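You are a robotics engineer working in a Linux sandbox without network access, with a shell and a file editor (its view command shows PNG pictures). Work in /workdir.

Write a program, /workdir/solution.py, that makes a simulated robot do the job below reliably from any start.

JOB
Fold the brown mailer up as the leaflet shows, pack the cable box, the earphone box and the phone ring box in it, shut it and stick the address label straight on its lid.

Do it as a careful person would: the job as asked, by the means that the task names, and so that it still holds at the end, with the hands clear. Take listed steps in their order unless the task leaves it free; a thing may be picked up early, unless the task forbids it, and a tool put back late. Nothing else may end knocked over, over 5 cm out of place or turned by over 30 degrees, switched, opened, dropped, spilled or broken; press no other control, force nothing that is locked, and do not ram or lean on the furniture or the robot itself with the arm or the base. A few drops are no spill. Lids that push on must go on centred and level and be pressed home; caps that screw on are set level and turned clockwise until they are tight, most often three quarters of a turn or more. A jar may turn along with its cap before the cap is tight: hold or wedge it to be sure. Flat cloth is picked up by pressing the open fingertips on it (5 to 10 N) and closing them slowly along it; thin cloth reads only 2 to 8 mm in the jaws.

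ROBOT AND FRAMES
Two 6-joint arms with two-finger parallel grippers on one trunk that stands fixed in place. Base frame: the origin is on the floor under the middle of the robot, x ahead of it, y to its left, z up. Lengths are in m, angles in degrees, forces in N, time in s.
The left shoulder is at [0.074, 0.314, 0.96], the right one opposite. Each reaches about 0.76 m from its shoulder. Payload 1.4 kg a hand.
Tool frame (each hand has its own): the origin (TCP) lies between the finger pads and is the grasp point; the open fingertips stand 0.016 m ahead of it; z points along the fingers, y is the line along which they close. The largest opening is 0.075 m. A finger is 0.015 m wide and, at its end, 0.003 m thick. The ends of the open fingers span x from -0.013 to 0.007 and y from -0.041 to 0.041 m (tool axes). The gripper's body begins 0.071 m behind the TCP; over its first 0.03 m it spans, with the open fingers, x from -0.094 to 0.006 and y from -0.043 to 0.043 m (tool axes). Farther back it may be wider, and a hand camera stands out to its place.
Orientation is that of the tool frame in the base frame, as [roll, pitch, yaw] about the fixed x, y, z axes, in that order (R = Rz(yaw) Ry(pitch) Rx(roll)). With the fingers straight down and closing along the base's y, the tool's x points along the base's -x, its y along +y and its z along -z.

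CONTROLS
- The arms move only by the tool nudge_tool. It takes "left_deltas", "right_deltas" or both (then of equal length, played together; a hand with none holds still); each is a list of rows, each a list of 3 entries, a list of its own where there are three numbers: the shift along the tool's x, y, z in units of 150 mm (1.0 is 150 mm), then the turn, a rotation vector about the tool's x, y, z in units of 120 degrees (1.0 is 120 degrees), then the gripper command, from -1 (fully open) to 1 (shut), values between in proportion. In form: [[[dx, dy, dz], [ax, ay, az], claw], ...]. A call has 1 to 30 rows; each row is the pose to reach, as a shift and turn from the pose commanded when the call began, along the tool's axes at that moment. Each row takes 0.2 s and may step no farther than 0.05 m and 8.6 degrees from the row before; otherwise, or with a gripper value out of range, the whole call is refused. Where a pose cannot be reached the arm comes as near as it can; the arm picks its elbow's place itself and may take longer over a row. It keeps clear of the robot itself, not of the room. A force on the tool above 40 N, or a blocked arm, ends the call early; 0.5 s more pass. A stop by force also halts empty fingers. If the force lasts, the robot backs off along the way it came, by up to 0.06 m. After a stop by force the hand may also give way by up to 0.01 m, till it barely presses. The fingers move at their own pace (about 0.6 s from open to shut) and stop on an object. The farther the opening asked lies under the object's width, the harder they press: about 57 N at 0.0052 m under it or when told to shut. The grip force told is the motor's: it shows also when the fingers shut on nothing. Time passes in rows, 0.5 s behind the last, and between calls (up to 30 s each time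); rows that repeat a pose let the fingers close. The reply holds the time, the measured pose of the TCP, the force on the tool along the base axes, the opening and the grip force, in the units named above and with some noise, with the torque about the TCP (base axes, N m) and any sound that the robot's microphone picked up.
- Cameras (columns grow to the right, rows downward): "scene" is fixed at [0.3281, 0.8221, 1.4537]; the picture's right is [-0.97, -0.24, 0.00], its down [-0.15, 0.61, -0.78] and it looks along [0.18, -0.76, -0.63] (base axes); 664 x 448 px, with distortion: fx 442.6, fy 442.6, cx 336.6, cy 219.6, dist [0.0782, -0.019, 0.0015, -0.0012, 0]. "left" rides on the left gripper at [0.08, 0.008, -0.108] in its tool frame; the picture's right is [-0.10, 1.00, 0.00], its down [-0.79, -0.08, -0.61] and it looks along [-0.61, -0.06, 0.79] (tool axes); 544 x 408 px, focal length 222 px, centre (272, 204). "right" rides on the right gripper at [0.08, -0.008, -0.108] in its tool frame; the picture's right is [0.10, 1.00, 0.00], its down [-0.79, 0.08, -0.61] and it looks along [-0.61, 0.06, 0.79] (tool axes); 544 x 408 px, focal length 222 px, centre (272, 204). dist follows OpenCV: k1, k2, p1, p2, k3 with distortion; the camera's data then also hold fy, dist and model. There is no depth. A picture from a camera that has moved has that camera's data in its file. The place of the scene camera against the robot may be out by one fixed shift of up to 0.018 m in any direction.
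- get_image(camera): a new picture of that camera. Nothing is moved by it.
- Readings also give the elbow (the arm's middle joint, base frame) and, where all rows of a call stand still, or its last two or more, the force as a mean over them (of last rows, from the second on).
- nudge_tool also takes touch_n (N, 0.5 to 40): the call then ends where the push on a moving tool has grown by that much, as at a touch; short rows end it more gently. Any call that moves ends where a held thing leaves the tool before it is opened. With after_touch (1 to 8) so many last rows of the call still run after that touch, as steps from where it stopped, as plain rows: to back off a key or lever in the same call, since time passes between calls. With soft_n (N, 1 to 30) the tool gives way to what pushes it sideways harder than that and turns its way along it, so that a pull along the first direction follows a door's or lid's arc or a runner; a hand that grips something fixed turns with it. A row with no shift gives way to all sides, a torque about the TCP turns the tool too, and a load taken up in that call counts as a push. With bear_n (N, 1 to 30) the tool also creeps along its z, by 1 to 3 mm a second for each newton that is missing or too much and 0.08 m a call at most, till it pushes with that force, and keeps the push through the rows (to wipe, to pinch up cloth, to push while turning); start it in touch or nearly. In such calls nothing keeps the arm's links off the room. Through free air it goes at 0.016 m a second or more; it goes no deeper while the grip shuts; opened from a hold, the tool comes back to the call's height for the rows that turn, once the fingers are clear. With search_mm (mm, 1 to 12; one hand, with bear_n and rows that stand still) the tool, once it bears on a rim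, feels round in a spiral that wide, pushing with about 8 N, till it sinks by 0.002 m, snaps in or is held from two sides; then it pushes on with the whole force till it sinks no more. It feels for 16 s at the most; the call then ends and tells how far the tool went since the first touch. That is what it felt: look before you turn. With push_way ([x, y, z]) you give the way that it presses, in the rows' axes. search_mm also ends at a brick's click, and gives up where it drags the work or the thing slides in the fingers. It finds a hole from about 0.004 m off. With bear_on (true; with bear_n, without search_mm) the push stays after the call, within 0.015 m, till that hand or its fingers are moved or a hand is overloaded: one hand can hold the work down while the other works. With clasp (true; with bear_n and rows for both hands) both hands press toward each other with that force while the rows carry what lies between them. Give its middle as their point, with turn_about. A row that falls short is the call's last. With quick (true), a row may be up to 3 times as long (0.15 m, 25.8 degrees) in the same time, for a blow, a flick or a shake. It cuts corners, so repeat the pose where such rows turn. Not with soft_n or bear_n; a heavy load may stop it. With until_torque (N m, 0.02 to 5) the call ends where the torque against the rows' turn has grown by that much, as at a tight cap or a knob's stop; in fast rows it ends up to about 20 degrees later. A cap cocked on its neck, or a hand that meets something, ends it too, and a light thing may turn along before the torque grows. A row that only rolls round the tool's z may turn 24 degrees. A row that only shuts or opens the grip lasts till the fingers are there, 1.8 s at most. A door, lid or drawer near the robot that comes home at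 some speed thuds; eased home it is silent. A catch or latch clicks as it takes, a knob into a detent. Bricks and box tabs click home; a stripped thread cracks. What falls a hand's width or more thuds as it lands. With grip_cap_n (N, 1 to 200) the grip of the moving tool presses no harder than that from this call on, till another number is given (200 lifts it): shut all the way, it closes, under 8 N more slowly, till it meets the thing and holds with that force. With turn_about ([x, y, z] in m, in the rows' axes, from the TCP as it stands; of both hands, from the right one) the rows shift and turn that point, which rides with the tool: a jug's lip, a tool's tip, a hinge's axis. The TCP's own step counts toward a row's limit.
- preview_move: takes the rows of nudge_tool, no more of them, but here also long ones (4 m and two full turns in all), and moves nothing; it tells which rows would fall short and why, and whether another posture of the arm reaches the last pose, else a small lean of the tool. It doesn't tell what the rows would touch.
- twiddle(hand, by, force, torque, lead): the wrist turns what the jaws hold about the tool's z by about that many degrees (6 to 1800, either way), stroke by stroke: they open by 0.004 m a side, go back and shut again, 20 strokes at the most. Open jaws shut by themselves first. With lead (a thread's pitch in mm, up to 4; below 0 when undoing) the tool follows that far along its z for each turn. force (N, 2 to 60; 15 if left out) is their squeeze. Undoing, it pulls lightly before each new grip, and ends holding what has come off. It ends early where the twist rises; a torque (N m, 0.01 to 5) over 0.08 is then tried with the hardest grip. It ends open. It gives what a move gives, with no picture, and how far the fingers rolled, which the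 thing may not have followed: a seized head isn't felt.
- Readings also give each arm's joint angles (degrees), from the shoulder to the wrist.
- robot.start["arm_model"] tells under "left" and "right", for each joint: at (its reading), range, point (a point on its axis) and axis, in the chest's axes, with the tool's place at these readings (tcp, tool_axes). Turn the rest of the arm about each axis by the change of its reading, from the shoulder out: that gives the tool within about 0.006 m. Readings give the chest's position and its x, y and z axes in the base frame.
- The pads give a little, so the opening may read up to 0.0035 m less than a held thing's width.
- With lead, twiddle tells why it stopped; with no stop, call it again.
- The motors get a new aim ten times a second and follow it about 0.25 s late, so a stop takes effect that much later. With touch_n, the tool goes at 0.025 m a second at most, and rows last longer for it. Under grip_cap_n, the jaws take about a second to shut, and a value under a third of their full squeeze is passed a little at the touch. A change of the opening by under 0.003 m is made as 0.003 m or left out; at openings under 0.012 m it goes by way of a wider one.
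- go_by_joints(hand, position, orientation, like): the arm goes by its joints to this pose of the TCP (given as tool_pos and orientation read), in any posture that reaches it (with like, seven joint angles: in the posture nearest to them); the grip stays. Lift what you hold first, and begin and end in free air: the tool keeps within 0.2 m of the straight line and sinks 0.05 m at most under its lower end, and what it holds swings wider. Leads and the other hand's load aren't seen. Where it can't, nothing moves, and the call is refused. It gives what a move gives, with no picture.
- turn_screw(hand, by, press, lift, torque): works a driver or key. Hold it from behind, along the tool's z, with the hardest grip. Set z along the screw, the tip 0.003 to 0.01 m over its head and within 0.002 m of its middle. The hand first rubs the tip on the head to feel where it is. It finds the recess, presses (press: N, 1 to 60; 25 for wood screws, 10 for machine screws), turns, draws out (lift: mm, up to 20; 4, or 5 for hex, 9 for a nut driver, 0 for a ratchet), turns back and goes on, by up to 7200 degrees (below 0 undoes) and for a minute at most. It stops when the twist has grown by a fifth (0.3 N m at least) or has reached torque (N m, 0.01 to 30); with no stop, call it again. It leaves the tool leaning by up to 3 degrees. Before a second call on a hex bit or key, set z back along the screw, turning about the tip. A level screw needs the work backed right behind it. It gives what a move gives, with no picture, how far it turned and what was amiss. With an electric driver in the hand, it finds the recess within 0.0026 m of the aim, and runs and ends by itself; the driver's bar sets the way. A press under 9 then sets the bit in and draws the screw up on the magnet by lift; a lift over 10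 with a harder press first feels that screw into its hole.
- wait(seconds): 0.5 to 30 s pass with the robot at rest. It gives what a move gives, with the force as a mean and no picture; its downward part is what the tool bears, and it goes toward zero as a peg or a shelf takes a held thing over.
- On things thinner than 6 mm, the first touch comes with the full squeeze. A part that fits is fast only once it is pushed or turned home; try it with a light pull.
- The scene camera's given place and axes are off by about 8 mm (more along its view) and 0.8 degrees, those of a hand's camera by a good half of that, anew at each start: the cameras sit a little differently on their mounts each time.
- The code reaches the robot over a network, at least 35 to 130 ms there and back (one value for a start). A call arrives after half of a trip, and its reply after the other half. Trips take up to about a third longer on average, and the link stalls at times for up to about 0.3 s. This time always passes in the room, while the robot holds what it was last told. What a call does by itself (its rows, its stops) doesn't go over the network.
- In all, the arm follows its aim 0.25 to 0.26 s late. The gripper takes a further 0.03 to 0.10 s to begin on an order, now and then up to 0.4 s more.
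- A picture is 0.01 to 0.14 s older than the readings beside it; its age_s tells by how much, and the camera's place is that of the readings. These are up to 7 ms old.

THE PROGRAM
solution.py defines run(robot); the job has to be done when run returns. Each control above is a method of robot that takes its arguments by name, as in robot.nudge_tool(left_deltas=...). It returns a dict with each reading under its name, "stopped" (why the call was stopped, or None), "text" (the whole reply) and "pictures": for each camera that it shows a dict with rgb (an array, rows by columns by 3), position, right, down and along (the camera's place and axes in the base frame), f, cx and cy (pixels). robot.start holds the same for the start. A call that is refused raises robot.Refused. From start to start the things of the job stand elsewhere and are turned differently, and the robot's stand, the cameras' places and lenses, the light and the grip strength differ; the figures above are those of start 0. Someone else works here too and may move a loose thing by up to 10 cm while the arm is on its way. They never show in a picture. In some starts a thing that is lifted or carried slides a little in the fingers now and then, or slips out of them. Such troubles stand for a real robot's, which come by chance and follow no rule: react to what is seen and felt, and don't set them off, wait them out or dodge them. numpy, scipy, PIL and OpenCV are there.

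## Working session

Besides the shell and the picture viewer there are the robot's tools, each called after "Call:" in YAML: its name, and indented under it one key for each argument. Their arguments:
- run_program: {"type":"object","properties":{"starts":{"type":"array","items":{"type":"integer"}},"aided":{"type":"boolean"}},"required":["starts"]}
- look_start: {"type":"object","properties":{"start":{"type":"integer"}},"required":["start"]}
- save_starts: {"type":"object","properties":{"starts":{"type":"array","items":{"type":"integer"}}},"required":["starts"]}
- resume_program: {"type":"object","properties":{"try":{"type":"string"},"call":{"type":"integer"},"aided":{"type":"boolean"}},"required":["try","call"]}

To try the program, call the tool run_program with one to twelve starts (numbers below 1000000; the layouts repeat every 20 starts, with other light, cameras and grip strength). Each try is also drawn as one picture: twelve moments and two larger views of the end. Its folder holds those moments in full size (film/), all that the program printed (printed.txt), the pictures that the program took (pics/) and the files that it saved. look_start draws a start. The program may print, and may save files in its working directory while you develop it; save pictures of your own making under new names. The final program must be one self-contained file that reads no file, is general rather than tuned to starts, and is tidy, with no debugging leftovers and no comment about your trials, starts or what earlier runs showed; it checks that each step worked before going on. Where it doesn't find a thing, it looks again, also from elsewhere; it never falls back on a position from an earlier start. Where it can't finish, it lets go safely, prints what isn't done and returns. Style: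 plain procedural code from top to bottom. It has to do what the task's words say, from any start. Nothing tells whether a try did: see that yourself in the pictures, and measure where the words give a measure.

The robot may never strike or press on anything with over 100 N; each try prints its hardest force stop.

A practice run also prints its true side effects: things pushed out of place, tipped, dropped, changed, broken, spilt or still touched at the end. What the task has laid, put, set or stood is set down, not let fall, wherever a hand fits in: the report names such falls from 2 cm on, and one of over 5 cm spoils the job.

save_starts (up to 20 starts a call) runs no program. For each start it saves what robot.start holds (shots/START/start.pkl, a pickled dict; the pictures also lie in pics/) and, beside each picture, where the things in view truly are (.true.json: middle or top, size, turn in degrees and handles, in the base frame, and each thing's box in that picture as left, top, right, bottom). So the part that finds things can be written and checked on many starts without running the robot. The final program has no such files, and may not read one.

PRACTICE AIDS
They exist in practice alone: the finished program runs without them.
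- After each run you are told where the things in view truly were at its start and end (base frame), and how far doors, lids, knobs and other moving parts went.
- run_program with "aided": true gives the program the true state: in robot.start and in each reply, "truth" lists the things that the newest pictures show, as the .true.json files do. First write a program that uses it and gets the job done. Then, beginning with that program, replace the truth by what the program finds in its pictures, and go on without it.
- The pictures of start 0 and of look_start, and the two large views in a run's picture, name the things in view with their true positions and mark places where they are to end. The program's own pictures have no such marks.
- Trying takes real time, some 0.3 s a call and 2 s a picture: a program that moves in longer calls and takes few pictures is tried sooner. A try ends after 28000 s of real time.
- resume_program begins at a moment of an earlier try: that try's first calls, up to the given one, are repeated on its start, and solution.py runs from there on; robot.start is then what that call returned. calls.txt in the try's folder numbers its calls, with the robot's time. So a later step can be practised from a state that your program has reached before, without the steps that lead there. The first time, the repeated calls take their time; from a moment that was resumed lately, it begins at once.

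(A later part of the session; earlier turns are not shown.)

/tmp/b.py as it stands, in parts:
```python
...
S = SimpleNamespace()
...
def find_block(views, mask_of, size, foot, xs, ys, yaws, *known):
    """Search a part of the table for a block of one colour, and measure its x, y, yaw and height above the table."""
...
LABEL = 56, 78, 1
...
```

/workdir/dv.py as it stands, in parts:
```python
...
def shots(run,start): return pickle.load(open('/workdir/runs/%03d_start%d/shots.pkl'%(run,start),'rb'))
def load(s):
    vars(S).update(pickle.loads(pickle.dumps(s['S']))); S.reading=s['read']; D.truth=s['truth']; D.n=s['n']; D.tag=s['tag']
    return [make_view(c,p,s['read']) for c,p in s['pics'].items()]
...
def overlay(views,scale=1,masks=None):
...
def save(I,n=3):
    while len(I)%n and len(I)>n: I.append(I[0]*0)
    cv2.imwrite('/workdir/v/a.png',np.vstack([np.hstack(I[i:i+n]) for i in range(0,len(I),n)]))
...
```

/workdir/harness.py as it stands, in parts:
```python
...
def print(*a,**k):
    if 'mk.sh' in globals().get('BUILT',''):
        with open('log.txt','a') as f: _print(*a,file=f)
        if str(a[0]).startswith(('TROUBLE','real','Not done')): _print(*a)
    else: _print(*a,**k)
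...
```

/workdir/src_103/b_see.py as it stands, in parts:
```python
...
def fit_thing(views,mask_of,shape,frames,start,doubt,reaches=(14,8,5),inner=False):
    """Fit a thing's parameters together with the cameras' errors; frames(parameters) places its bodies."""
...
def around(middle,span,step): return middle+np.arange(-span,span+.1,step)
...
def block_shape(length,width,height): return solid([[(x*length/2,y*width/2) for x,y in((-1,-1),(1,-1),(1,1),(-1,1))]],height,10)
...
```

View /workdir/v/a.png

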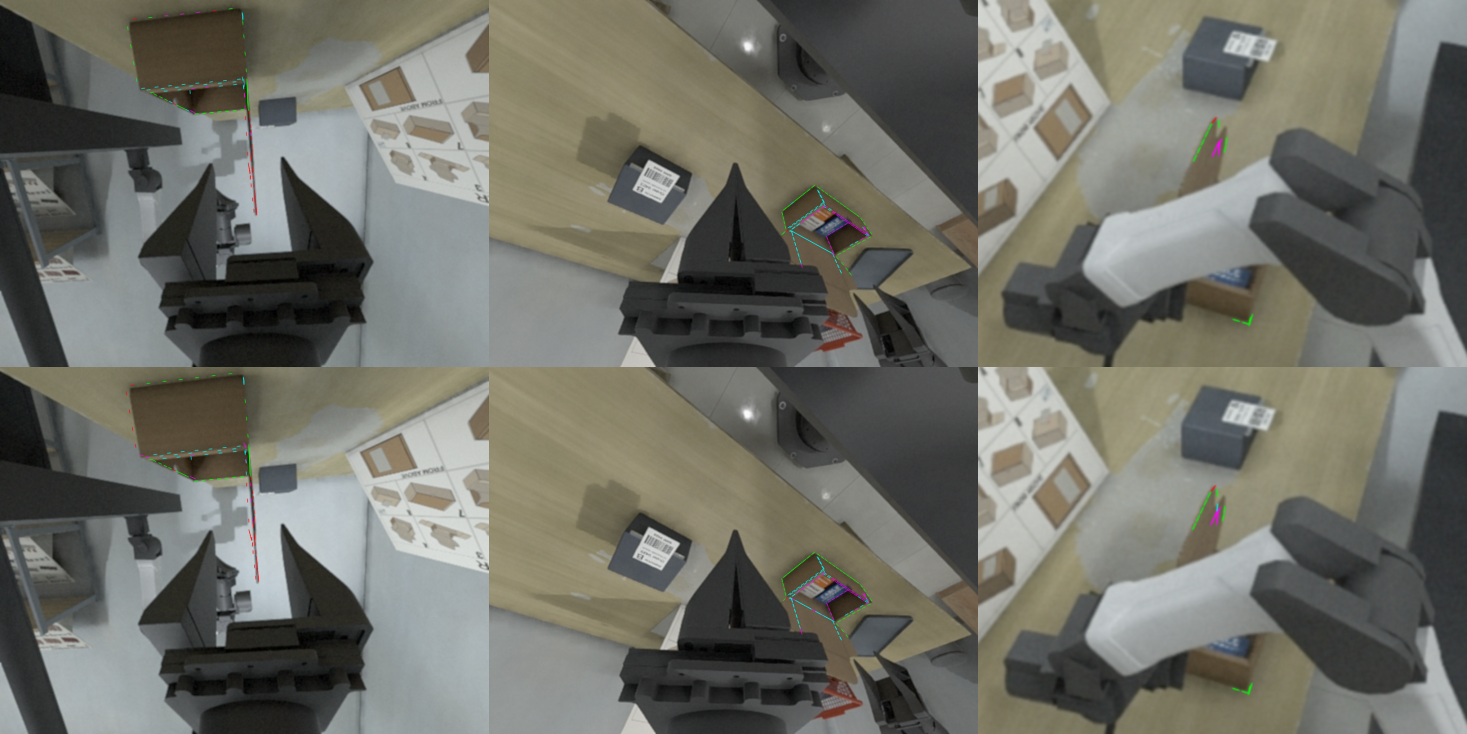

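```bash
cd /workdir && grep -n "def label_mask" -A8 src/b_see.py; sed -n '/== 22/,/== 23/p' runs/112_start305/log.txt | cut -c1-170; cat > k12.py <<'E'
from dv import *
I=[]
for a in sys.argv[1:]:
    r,k,i=map(int,a.split(':')); s=shots(r,k)[i]; views=load(s); found=np.r_[S.place,75]
    res=find_block(views,label_mask,LABEL,74,around(found[0],108,9),around(found[1],108,9),around(-90,30,15),found); print(res.x,res.found,res.missed)
    res=fit_thing(views,label_mask,block_shape(*LABEL),standing,res.x,[3,3,3,1],(6,4))
    I+=overlay(views[:1],1.4)+overlay(views[:1],1.4,label_mask)
save(I,2)
E
python3 k12.py 112:305:92
```

```text
210:def label_mask(view):
211-    _,yellow,light=tint(view)
212-    return all_of((-.15-yellow)/.06,(cv2.morphologyEx(light,cv2.MORPH_CLOSE,np.ones((3,3)))-4.45)/.2)
213-def slate_mask(view):
214-    """The dark, bluish grey of the tray and the feeder."""
215-    red,yellow,light=tint(view)
216-    return all_of((-.38-red-yellow)/.06,(4.6-light)/.2)
217-def paper_mask(view):
218-    red,yellow,light=tint(view)
== 22 shut_lid call 884 t 780
  83 tuck_lid 88/0 [ 408   24 -101] e [0 3 0] lid=71(+1) flap=104(-3) rw=103(-0) 
  84 shut_lid 141/0 [ 382   64 -113] e [0 3 0] lid=60(+0) lw=103(-1) 
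shut_lid, try 1: the flap is not behind the front wall.
   snag ['shut_lid:981', 'require:368']
   peek 85 snag [ 382   64 -113] z751 tilt 0
   sync [-0.  2. -0.] [-0. -1. -0.]
   put back [ 380.   67. -113.] [ 405.    26.6 -104. ]
   peek 87 shut_lid [ 381   65 -114] z751 tilt 0 lid=92 flap=88
  88 shut_lid 132/0 [ 381   65 -114] e [0 2 1] lid=92(-2) flap=88(+5) 
== 23 stick_label call 957 t 858
[ 407.7 -406.2  -88.1   75.3] 14 12
```

View /workdir/v/a.png

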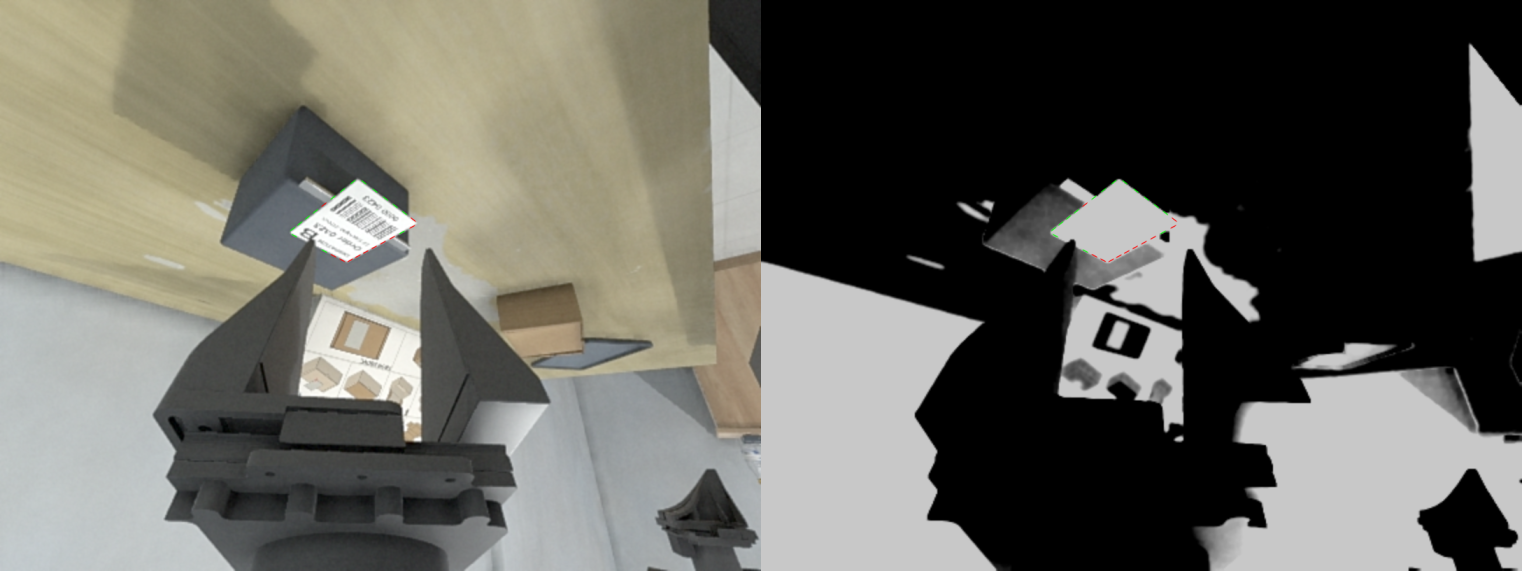

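```bash
cd /workdir && ls src snap && wc -l src/* && cat src/b_see*
```

```text
snap:
01043709.py
01045413.py
01050739.py
01090655.py
01094244.py
01095417.py
01101548.py
01102222.py
01112521.py
01130139.py
01141527.py
01145418.py
01145741.py
01173103.py
01174043.py
01184144.py
01184613.py
01202553.py
01214152.py
01220307.py
01220629.py
01221107.py
01221807.py
01225009.py
01230346.py
01231538.py
final_a.py

src:
a_arm.py
b_see.py
c_move.py
d_look.py
e_hold.py
f_walls.py
g_pack.py
h_lid.py
i_run.py
  139 src/a_arm.py
  219 src/b_see.py
  116 src/c_move.py
   83 src/d_look.py
   45 src/e_hold.py
  241 src/f_walls.py
   52 src/g_pack.py
  142 src/h_lid.py
   53 src/i_run.py
 1090 total
"## Cameras"
"# The outer and inner outline of an open finger as its own hand's camera sees it."
FINGER_OUTER=np.array([(6.4,39.6,11.2),(6.5,40.4,6.3),(6.5,41.5,.2),(6.6,42.6,-7),(6.8,44.4,-15.5),(6.9,48,-24),(7,51.9,-33.7),(7.1,55.9,-43.4),(7.2,59.6,-53.1)])
FINGER_INNER=np.array([(3.7,37.3,14.8),(-1.5,36.6,13),(-6.9,36.6,9.9),(-11.4,36.8,5.1),(-16.8,36.8,-1),(-23,37.1,-8.2),(-29.2,37.5,-15.5),(-36.2,37.9,-24),(-43.9,38.4,-32.5)])
def project(picture,pose,points):
    """Pixels at which a camera at this pose sees the points."""
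    local=(points-pose[0])@pose[1]; x,y=np.moveaxis(local[...,:2]/np.maximum(local[...,2:],1),-1,0)
    if 'dist' in picture:
        k1,k2,p1,p2,k3=picture['dist']; r=np.minimum(x*x+y*y,2); grow=1+k1*r+k2*r**2+k3*r**3
        x,y=x*grow+2*p1*x*y+p2*(r+2*x*x),y*grow+p1*(r+2*y*y)+2*p2*x*y
    return np.stack([picture['f']*x+picture['cx']-.5,picture.get('fy',picture['f'])*y+picture['cy']-.5],-1)
def given_pose(picture):
    u,_,v=np.linalg.svd(np.array([picture['right'],picture['down'],picture['along']]).T)
    return 1000*np.array(picture['position']),u@v
def shifted(pose,by): return pose[0]+by[:3],Rotation.from_rotvec(by[3:],degrees=True).as_matrix()@pose[1]
def sample(image,pixels):
    """The image's values at the pixels, and 0 outside it."""
    return map_coordinates(image,[pixels[...,1],pixels[...,0]],order=1)
def peak_offset(before,peak,after): return np.clip(.5*(before-after)/(before-2*peak+after-1e-9),-1,1)
def find_mount(h,picture):
    """Pose of a hand's camera in its tool frame, from the outlines of the open fingers."""
    s=SIDE[h]; right=unit(np.array([.0974*s,.9952,0])); along=np.array([-.6093,.0596*s,.7908]); along=unit(along-right*(along@right))
    drawn=np.array([79.8,-8*s,-107.8]),np.array([right,np.cross(along,right),along]).T
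    image=cv2.GaussianBlur(picture['rgb'][...,0]**.7,(0,0),.7); steps=np.linspace(0,8,25)
    points=np.array([np.array([np.interp(steps,range(9),c) for c in outline.T]).T*[1,k,1]-.46*Y for k in(1,-1) for outline in(FINGER_OUTER,FINGER_INNER)])
    def pixels(by): return project(picture,shifted(drawn,by),points)
    normals=unit(np.gradient(pixels(np.zeros(6)),axis=1))[...,::-1]*[1,-1]*np.array([1,-1,-1,1])[:,None,None]
    def contrast(by): at=pixels(by); return np.clip(sample(image,at+1.5*normals)-sample(image,at-1.5*normals),-5,5).sum()
    by=max((np.r_[drawn[1]@shift,0,0,0] for shift in itertools.product(range(-10,11),range(-10,11),(-9,-4.5,0,4.5,9))),key=contrast)
    for reach in(3,2,2):
        at,t=pixels(by),np.arange(-reach,reach+.01,.25)
        slope=gaussian_filter1d(sample(image,at[:,:,None]+t[:,None]*normals[:,:,None]),2,axis=2,order=1)
        k=slope[...,1:-1].argmax(2)[...,None]+1; near=[np.take_along_axis(slope,k+i,2)[...,0] for i in(-1,0,1)]
        edges=at+normals*(t[k[...,0]]+.25*peak_offset(*near))[...,None]; weight=np.clip(near[1]/.6,0,1)/.3
        def misfit(x): return np.r_[(((pixels(x)-edges)*normals).sum(2)*weight).ravel(),x[:3]/4,x[3:]/.17]
        by=least_squares(misfit,by,loss='soft_l1').x
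    return shifted(drawn,by)
def make_view(camera,picture,reading):
    """A picture with its log brightness, its two log colour ratios and the joint angles that go with it."""
    rgb=picture['rgb'].astype(np.float32); log=np.log(cv2.GaussianBlur(rgb,(0,0),.9)+3)
    return SimpleNamespace(camera=camera,picture=picture,light=np.log(rgb.mean(2)+6),red=log[...,0]-log[...,1],yellow=log[...,1]-log[...,2],q={h:joints(h,*read_pose(h,reading)) for h in HANDS},width={h:1000*reading[h+'_gripper_width'] for h in HANDS})
def camera_pose(view,errors=None):
    """Where the view's camera truly is."""
    error=(errors or S.errors)[view.camera]
    if view.camera=='scene': return shifted(given_pose(view.picture),error)
    p,R=arm(view.camera,view.q[view.camera]+error)[:2]; mount=S.mounts[view.camera]
    return p+R@mount[0],R@mount[1]
"## Fitting shapes to pictures"
def solid(outlines,height,piece=14):
    """Flat convex bodies: their faces as planes, and their edges cut into short pieces."""
    planes,pieces,owners=[],[],[]
    for k,outline in enumerate(outlines):
        normals,offsets=sides_of(outline); faces=[(0,0,1,height),(0,0,-1,0),*np.c_[normals,0*offsets,offsets]]
        planes.append(faces+[faces[0]]*(10-len(faces))); corners=np.array(outline,float)
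        edges=[(np.r_[a,z],np.r_[b,z]) for a,b in zip(corners,np.roll(corners,1,0)) for z in(0,height)]
        if height>8: edges+=[(np.r_[a,0],np.r_[a,height]) for a in corners]
        for a,b in edges:
            cuts=np.linspace(a,b,int(np.linalg.norm(b-a)/piece+1.5)); pieces+=zip(cuts,cuts[1:]); owners+=[k]*(len(cuts)-1)
    return SimpleNamespace(planes=np.array(planes,float),pieces=np.array(pieces),owners=np.array(owners))
def moved_planes(planes,R,t):
    normals=planes[...,:3]@R.transpose(0,2,1)
    return np.concatenate([normals,planes[...,3:]+normals@t[...,None]],2)
def block_planes(shape,pad):
    centres,axes,halves=shape
    return moved_planes(np.concatenate([np.tile(np.r_[np.eye(3),-np.eye(3)],(len(halves),1,1)),np.tile(halves+pad,2)[...,None]],2),axes,centres)
def arm_planes(view):
    """The faces of the robot's parts, which hide what lies behind them."""
    out=[block_planes(TRUNK,0)]
    for h in HANDS:
        p,R=arm(h,view.q[h]+S.errors[h])[:2]; w=view.width[h]/2; own=h==view.camera; pad=1.5 if own else 6
        fingers=np.array([[(1,0,0,6.5+pad),(0,0,1,16+pad),(0,-k,0,pad-w),(0,k,.25,w+7+pad),(-.75,0,.66,12.5+pad),(0,0,-1,72)] for k in(1,-1)])
        out+=[block_planes(some(arm_blocks(h,p,R,75),[3] if own else slice(3,None)),pad),moved_planes(fingers,np.array([R,R]),np.array([p,p]))]
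    return np.concatenate(out)
def first_hit(eye,points,planes,shrink=0):
    """Where the rays from the eye through the points first meet a body, in parts of the way to each point."""
    flat=planes.reshape(-1,4).astype(np.float32); rate=(points-eye).astype(np.float32)@flat[:,:3].T+np.float32(1e-9)
    t=((flat[:,3]-shrink-flat[:,:3]@eye).astype(np.float32)/rate).reshape(len(points),*planes.shape[:2]); leaving=(rate>0).reshape(t.shape)
    enter,leave=np.where(leaving,0,t).max(2),np.where(leaving,t,np.inf).min(2)
    return np.where(enter<leave,enter,np.inf).min(1)
def edge_clues(view,pose,planes,ends,mask,reach,inner):
    """For each piece of edge in view: its number, its normal in the picture, and likely edges along that normal."""
    eye,middle=pose[0],ends.mean(1); pixels=project(view.picture,pose,ends); centre=pixels.mean(1); depth=(middle-eye)@pose[1][:,2]
    along=pixels[:,1]-pixels[:,0]; normal=unit(along)[:,::-1]*[1,-1]; size=np.array(mask.shape[::-1])
    seen=np.flatnonzero((depth>40)&(centre>3).all(1)&(centre<size-4).all(1)&(np.linalg.norm(along,axis=1)>1.5))
    seen=seen[first_hit(eye,middle[seen],planes,.3)>1-1/depth[seen]]
    pixel=normal[seen]@pose[1][:,:2].T*(depth[seen]/view.picture['f'])[:,None]; arms=arm_planes(view)
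    def covered(bodies,offsets,limit): return np.array([first_hit(eye,middle[seen]+k*pixel,bodies)<limit for k in offsets])
    left2,left,right,right2=covered(planes,(-2.5,-.3,.3,2.5),9)
    outline=(left&left2&~right&~right2)|(right&right2&~left&~left2)
    keep=(outline|(inner&left&right&left2&right2))&~covered(arms,(-2,2),np.where(outline,1.3,1)).any(0)
    seen,outline=seen[keep],outline[keep]; normal=normal[seen]*np.where(left[keep],1,-1)[:,None]
    t=np.arange(-reach-4,reach+4.1,.5); line=centre[seen,None,None]+t[:,None,None]*normal[:,None,None]+np.linspace(-.4,.4,5)[:,None]*along[seen,None,None]
    inside,light=sample(mask,line).mean(2),sample(view.light,line).mean(2)
    step=-gaussian_filter1d(inside,2.6,order=1)*3.6*np.clip(np.roll(inside,5,1)+.5,0,1)*np.clip(.5-np.roll(inside,-5,1),0,1)
    shade=np.hypot(gaussian_filter1d(light,1.8,order=1)*25,np.maximum(gaussian_filter1d(light,4)-gaussian_filter1d(light,1.5),0)*25)
    shade=.5*np.tanh(shade)*np.clip(np.minimum(np.roll(inside,6,1),np.roll(inside,-6,1))+.3,0,1)
    strength=np.where(outline[:,None],step,shade); before,peak,after=strength[:,7:-9],strength[:,8:-8],strength[:,9:-7]
    order=np.argsort(np.where((peak>before)&(peak>=after),-peak,0),1)[:,:5]
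    offsets=np.take_along_axis(t[8:-8]+.5*peak_offset(before,peak,after),order,1)
    weights=np.take_along_axis(np.where((peak>before)&(peak>=after),np.clip(peak,0,1)**2,0),order,1)
    known=abs(inside[:,abs(t)<5]).mean(1)>.5
    return SimpleNamespace(seen=seen,normal=normal,offsets=offsets,weights=weights,outline=outline&known,noise=np.hypot(.8,view.picture['f']/depth[seen]),centre=centre[seen])
def fit(views,masks,shape,place,start,covariance,reaches,inner=False):
    """Adjust a shape's parameters, and any camera errors behind them, until its edges lie on those of the pictures.

    place(x) gives the bodies' frames and the views' camera poses. The result also counts the pieces of outline
    that were found and missed, and weighs the evidence of all edges.
    """
    x,prior=start.copy(),np.linalg.inv(covariance); free=np.flatnonzero(np.diag(covariance)>1e-5)
    def edges(R,t): return shape.pieces@R[shape.owners].transpose(0,2,1)+t[shape.owners,None]
    for reach in reaches:
        R,t,poses=place(x); ends,planes=edges(R,t),moved_planes(shape.planes,R,t)
        clues=[edge_clues(view,pose,planes,ends,mask,reach,inner and reach<12) for view,pose,mask in zip(views,poses,masks)]
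        def across(x):
            R,t,poses=place(x); middles=edges(R,t).mean(1)
            return np.concatenate([(project(view.picture,pose,middles[c.seen])*c.normal).sum(1) for view,pose,c in zip(views,poses,clues)])
        here=across(x); slopes=np.zeros((len(here),len(x)))
        for k in free: slopes[:,k]=(across(x+.05*np.eye(len(x))[k])-here)/.05
        offsets,weights,outline,noise=[np.concatenate([getattr(c,name) for c in clues]) for name in('offsets','weights','outline','noise')]
        spread=np.minimum(((slopes@covariance)*slopes).sum(1),(reach/2)**2); change=np.zeros(len(x))
        for cooling in .55**np.arange(9):
            variance=noise**2+cooling*spread; likely=weights*np.exp(-.5*(offsets-(slopes@change)[:,None])**2/variance[:,None])
            share=likely/(likely.sum(1,keepdims=True)+.03); trust=.5/variance
            information=slopes.T@(slopes*(trust*share.sum(1))[:,None])+prior
            change=np.linalg.solve(information,slopes.T@(trust*(share*offsets).sum(1))+prior@(start-x))
        x=x+change
    found=share.sum(1)>.5
    dbg(setattr(S,'clues',(clues,found,slopes@change)))
    evidence=(np.log((likely.sum(1)+.03)/.1)*np.where(outline,1,.5)).sum()-(x-start)@prior@(x-start)
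    evidence+=.15*sum(covered_area(view,pose,planes,mask) for view,pose,mask in zip(views,poses,masks))
    return SimpleNamespace(x=x,covariance=np.linalg.inv(information),found=(outline&found).sum(),missed=(outline&~found).sum(),evidence=evidence)
CAMERAS=('left','right','scene')
"# How far each camera error may stray between two looks; the joints have some play."
PLAY=np.diag(np.r_[[.25]*12,[.3]*3,[.02]*3]**2)
def fit_thing(views,mask_of,shape,frames,start,doubt,reaches=(14,8,5),inner=False):
    """Fit a thing's parameters together with the cameras' errors; frames(parameters) places its bodies."""
    n=len(start); covariance=np.zeros((n+18,n+18)); covariance[:n,:n]=np.diag(np.square(doubt)); covariance[n:,n:]=S.doubt+PLAY
    def errors(x): return dict(zip(CAMERAS,x[n:].reshape(3,6)))
    def place(x): return *frames(x[:n]),[camera_pose(view,errors(x)) for view in views]
    result=fit(views,[mask_of(view) for view in views],shape,place,np.r_[start,S.usual],covariance,reaches,inner)
    result.errors,result.doubt,result.x=errors(result.x),result.covariance[n:,n:],result.x[:n]
    result.good=result.found>=6 and result.missed<.3*result.found
    return result
def adopt(result):
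    """Work with the camera errors of this fit from now on, and let them correct the usual ones."""
    S.errors=result.errors; gain=S.doubt@np.linalg.inv(S.doubt+PLAY)
    S.usual=S.usual+gain@(np.concatenate([S.errors[c] for c in CAMERAS])-S.usual)
    S.doubt=S.doubt-gain@(S.doubt+PLAY-result.doubt)@gain.T+.03*PLAY
def coarse_rays(view,pose):
    """Points on the rays through every eighth pixel, row by row."""
    picture=view.picture; v,u=np.mgrid[4:view.light.shape[0]:8,4:view.light.shape[1]:8]
    return pose[0]+np.c_[(u.ravel()-picture['cx'])/picture['f'],(v.ravel()-picture['cy'])/picture['f'],np.ones(u.size)]@pose[1].T
def covered_area(view,pose,planes,mask):
    """How much of the mask the bodies explain; what they cover outside it counts against them."""
    rays=coarse_rays(view,pose); hit=first_hit(pose[0],rays,planes); covered=np.isfinite(hit)
    return mask[4::8,4::8].ravel()[covered]@np.isinf(first_hit(pose[0],rays[covered],arm_planes(view)))
def unhidden(view,mask):
    """The mask, with 0 wherever an arm is in the way."""
    pose=camera_pose(view); free=np.isinf(first_hit(pose[0],coarse_rays(view,pose),arm_planes(view))).reshape(mask[4::8,4::8].shape)
    return np.pad(mask*cv2.resize(free*1.,mask.shape[::-1]),1)
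def search(views,parts,xs,ys,yaws):
    """The pose (x, y, yaw) on the table at which a pattern of (mask, points, weight) parts is seen best."""
    places=np.array([(x,y,TABLE_TOP) for x in xs for y in ys]); scores=np.zeros((len(yaws),len(places)))
    for view in views:
        pose=camera_pose(view); shown=first_hit(pose[0],places,block_planes(S.obstacles.get('leaflet',TRUNK),0))>1
        for mask_of,points,weight in parts:
            mask=unhidden(view,cv2.GaussianBlur(mask_of(view),(0,0),1.5))
            for k,yaw in enumerate(yaws):
                pixels=project(view.picture,pose,places[:,None]+points@rot(Z,yaw).T)+1.5
                u,v=np.moveaxis(np.clip(pixels,0,np.array(mask.shape[::-1])-1).astype(int),-1,0); scores[k]+=weight*mask[v,u].mean(1)*shown
    k,i=np.unravel_index(scores.argmax(),scores.shape)
    return np.r_[places[i,:2],yaws[k]]
def around(middle,span,step): return middle+np.arange(-span,span+.1,step)
def patch(length,width,height,n=4):
    """Points over a level rectangle."""
    return np.array([(x*length,y*width,height) for x in np.linspace(-.42,.42,n) for y in np.linspace(-.42,.42,n)])
def border(length,width,height,n=5):
    """Points along the sides of a level rectangle."""
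    return np.array([(x*length,y*width,height) for t in np.linspace(-.4,.4,n) for k in(-.5,.5) for x,y in((t,k),(k,t))])
def block_shape(length,width,height): return solid([[(x*length/2,y*width/2) for x,y in((-1,-1),(1,-1),(1,1),(-1,1))]],height,10)
def standing(x):
    """The frame of a thing at x, y, yaw and height."""
    return rot(Z,x[2])[None],np.array([[x[0],x[1],TABLE_TOP+x[3]]])
"## Colours"
def table_grid(view,height=0,step=5):
    """Points spread over the table's front part, and their pixels."""
    x,y=np.meshgrid(np.arange(120,800,step),np.arange(-650,700,step),indexing='ij'); points=np.stack([x,y,0*x+TABLE_TOP+height],-1)
    return points,project(view.picture,camera_pose(view),points)
def learn_wood(view):
    """Note the table's colour in this camera; all other colours are told from it."""
    pixels=table_grid(view)[1]; red,yellow,light=[sample(image,pixels).ravel() for image in(view.red,view.yellow,view.light)]
    wood=(light>3.9)&(yellow-red>.15); counts,edges=np.histogram(red[wood],np.arange(-.2,.4,.01))
    wood&=abs(red-edges[gaussian_filter1d(counts*1.,1.5).argmax()]-.005)<.03
    S.wood[view.camera]=np.median(red[wood]),np.median(yellow[wood])
def tint(view): return view.red-S.wood[view.camera][0],view.yellow-S.wood[view.camera][1],cv2.GaussianBlur(view.light,(0,0),.8)
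def all_of(*tests): return np.clip(np.minimum.reduce(tests),-1,1)
def card_mask(view):
    """1 where the picture shows card, -1 where it shows something else, and 0 where it is too dark to tell."""
    red,_,light=tint(view)
    return all_of((red-.0425)/.034,(.36-red)/.04)*np.clip((light-3.3)/.4,0,1)
def blue_mask(view):
    red,yellow,_=tint(view)
    return all_of((-.76-red-yellow)/.12)
def orange_mask(view):
    red,yellow,_=tint(view)
    return all_of((red-.22)/.08,(yellow-.6*red+.3)/.1)
def white_mask(view):
    red,yellow,light=tint(view)
    return all_of((-.17-yellow)/.05,np.maximum(np.minimum((red+yellow+.425)/.035,(light-3.95)/.15),(light-4.75)/.15),(red+yellow+.6)/.05)
def label_mask(view):
    _,yellow,light=tint(view)
    return all_of((-.15-yellow)/.06,(cv2.morphologyEx(light,cv2.MORPH_CLOSE,np.ones((3,3)))-4.45)/.2)
def slate_mask(view):
    """The dark, bluish grey of the tray and the feeder."""
    red,yellow,light=tint(view)
    return all_of((-.38-red-yellow)/.06,(4.6-light)/.2)
def paper_mask(view):
    red,yellow,light=tint(view)
    return all_of((red+yellow+.35)/.03,np.maximum((-.1-yellow)/.05,(red-.04)/.03),(light-4.2)/.2)
```

```bash
cd /workdir && cat k12.py k2.py && cat src/d_look*
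```

```text
from dv import *
I=[]
for a in sys.argv[1:]:
    r,k,i=map(int,a.split(':')); s=shots(r,k)[i]; views=load(s); found=np.r_[S.place,75]
    res=find_block(views,label_mask,LABEL,74,around(found[0],108,9),around(found[1],108,9),around(-90,30,15),found); print(res.x,res.found,res.missed)
    res=fit_thing(views,label_mask,block_shape(*LABEL),standing,res.x,[3,3,3,1],(6,4))
    I+=overlay(views[:1],1.4)+overlay(views[:1],1.4,label_mask)
save(I,2)
from dv import *
I=[]
for a in sys.argv[1:]:
    r,k,i=map(int,a.split(':')); s=shots(r,k)[i]; print(s['args']); v=replay(s)
    views=load(s); replay(s); res=fit_mailer(views,S.place,S.fold,(),1,(5,)); I+=overlay(views,.9)
save(I)
"## Looking"
MAILER=solid([panel[3] for panel in PANELS.values()],3)
FOLDS=['rock','roll','up']+HINGES
def pictures(*cameras):
    views=[make_view(camera,call('get_image',camera=camera)['pictures'][camera],S.reading) for camera in cameras]
    dbg(keep(views))
    return views
def mailer_points(): origin,frame=work_frame(); return sheet(S.fold)@frame.T+origin
def mailer_frames(x):
    turn=rot(Z,x[2]); R,t=map(np.array,zip(*panel_frames(dict(zip(FOLDS,x[3:]))).values()))
    return turn@R,t@turn.T+[*x[:2],TABLE_TOP]
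def fit_mailer(views,place,fold,moved=(),shift=6,reaches=(14,8,5)):
    """Fit the mailer from a guess; the hinges that were just moved are the least sure."""
    doubt=[shift,shift,shift/2]+[9 if name in moved else 2.5 if name in HINGES else .6 for name in FOLDS]
    return fit_thing(views,card_mask,MAILER,mailer_frames,np.r_[place,[fold.get(name,0) for name in FOLDS]],doubt,reaches,True)
def search_mailer(views,fold,xs,ys,yaws):
    points=sheet(fold)
    return search(views,[(card_mask,points[::len(points)//110],1)],xs,ys,yaws)
def look(expected={},*others,lost=False):
    """Measure the mailer's place and folds, which are expected to be as given, or else as in one of the others.

    Where that does not fit, or a step was broken off, the hinges that were worked on are tried at all angles.
    """
    views=pictures(*CAMERAS); S.stirred|=expected; S.worked|=set(S.stirred)
    folds=[S.fold,*(S.guesses or[S.fold|S.stirred])] if lost else[S.fold|expected|other for other in({},*others)]
    if not lost: S.guesses=folds
    def likeliest(guesses,*loose):
        results=[fit_mailer(views,place,fold,S.stirred if lost else expected,*loose) for place,fold in guesses]
        return max(results,key=lambda result:result.evidence+4*(result is results[0]))
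    def varied(result,name,angles):
        place,fold=result.x[:3],dict(zip(FOLDS,result.x[3:]))
        return likeliest([(place,fold)]+[(place,fold|{name:angle}) for angle in angles])
    result=likeliest([(S.place,fold) for fold in folds])
    if lost or not result.good:
        x,y,yaw=S.place; guesses=[(search_mailer(views,fold,around(x,120,12),around(y,120,12),around(yaw,42,7)),fold) for fold in folds]
        result=likeliest([(S.place,folds[0])]+guesses,12,(24,14,8,5))
        for name in FOLDS:
            if name in S.worked and(lost or not result.good): result=varied(result,name,range(-45*(name[-3:]=='ear'),121,15))
        for name in('back','lid','front'):
            if not result.good: result=varied(result,name,result.x[3+FOLDS.index(name)]+np.array([-24,-12,12,24]))
    dbg(judge(result,views))
    require(result.good,'the mailer was not seen clearly')
    adopt(result); work_at(*result.x[:3]); S.fold=dict(zip(FOLDS,result.x[3:]))|{'roll':0,'up':0}|S.locked
    S.stirred,S.guesses={},[]
    if S.fold['rock']<8: S.fold['rock']=0
    for h in S.grips: note_grip(h,S.grips[h][0])
def locate(name,h,finder):
    """Look for a thing from one place after another."""
    for x,y,turn in((270,330,30),(300,360,-10),(330,220,-30),(350,440,30),(330,120,0)):
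        go(h,in_base(h,(x,-y*SIDE[h],984),rot(Z,turn*SIDE[h])@DOWN),step=45); result=finder(pictures(h,'scene'))
        dbg(judge_thing(name,result))
        if result.good: return result
    raise Trouble('the %s was not found'%name)
def find_blank(views): return fit_mailer(views,search_mailer(views,{},range(200,520,12),range(-170,180,12),around(-90,60,6)),{},(),12,(24,14,8,5))
def find_block(views,mask_of,size,foot,xs,ys,yaws,*known):
    """Search a part of the table for a block of one colour, and measure its x, y, yaw and height above the table."""
    length,width,height=size; top=foot+height
    guess=search(views,[(mask_of,patch(length,width,top),1),(mask_of,border(length+26,width+26,top),-.7)],xs,ys,yaws)
    guesses=[np.r_[guess+[0,0,turn],foot] for turn in(0,90) if turn==0 or np.ptp(yaws)>90]+list(known)
    return max((fit_thing(views,mask_of,block_shape(*size),standing,guess,[8,8,10,1.5],(22,14,10,6,4)) for guess in guesses),key=lambda result:result.evidence)
def held_block(h,views,mask_of,size,middle,axes):
    """Measure how a block sits in a hand now, from its middle and its axes in the tool frame as it was taken."""
    p,R=true_pose(h); poses=[camera_pose(view) for view in views]
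    def moved(x): return middle+[x[0],0,x[1]],rot(Y,x[2])@axes
    def place(x):
        centre,turn=moved(x); turn=R@turn
        return turn[None],(p+R@centre-turn[:,2]*size[2]/2)[None],poses
    result=fit(views,[mask_of(view) for view in views],block_shape(*size),place,np.zeros(3),np.diag([4.,3,5])**2,(24,14,8) if views[0].camera==h else(8,5,4))
    dbg(judge_held('',result))
    return moved(result.x*(result.found>=6))
def find_label(views): return find_block(views,label_mask,LABEL,74,range(280,620,9),range(-560,-180,9),around(-90,30,15))
def find_tray(views):
    guess=search(views,[(slate_mask,border(230,130,8),1),(slate_mask,border(285,185,8),-1)],range(220,660,14),range(130,560,14),range(0,180,10))
    return fit_thing(views,slate_mask,block_shape(250,150,14),standing,np.r_[guess,0],[12,12,8,.5],(18,10,6))
def leaning(x):
    """The frame of the leaflet at x, y and yaw."""
    return (rot(Z,x[2])@rot(X,60))[None],np.array([[x[0],x[1],TABLE_TOP]])
def find_leaflet(views):
    inside,beyond=[(border(420+grow,297+grow,0,8)+148*Y)@rot(X,60).T for grow in(-30,40)]
    guess=search(views,[(paper_mask,inside,1),(paper_mask,beyond,-1)],range(480,820,14),range(-260,260,14),around(-90,18,6))
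    result=fit_thing(views,paper_mask,solid([[(-210,0),(210,0),(210,297),(-210,297)]],2,20),leaning,guess,[15,15,5],(18,10,6))
    result.good=result.found>max(25,1.5*result.missed)
    return result
```

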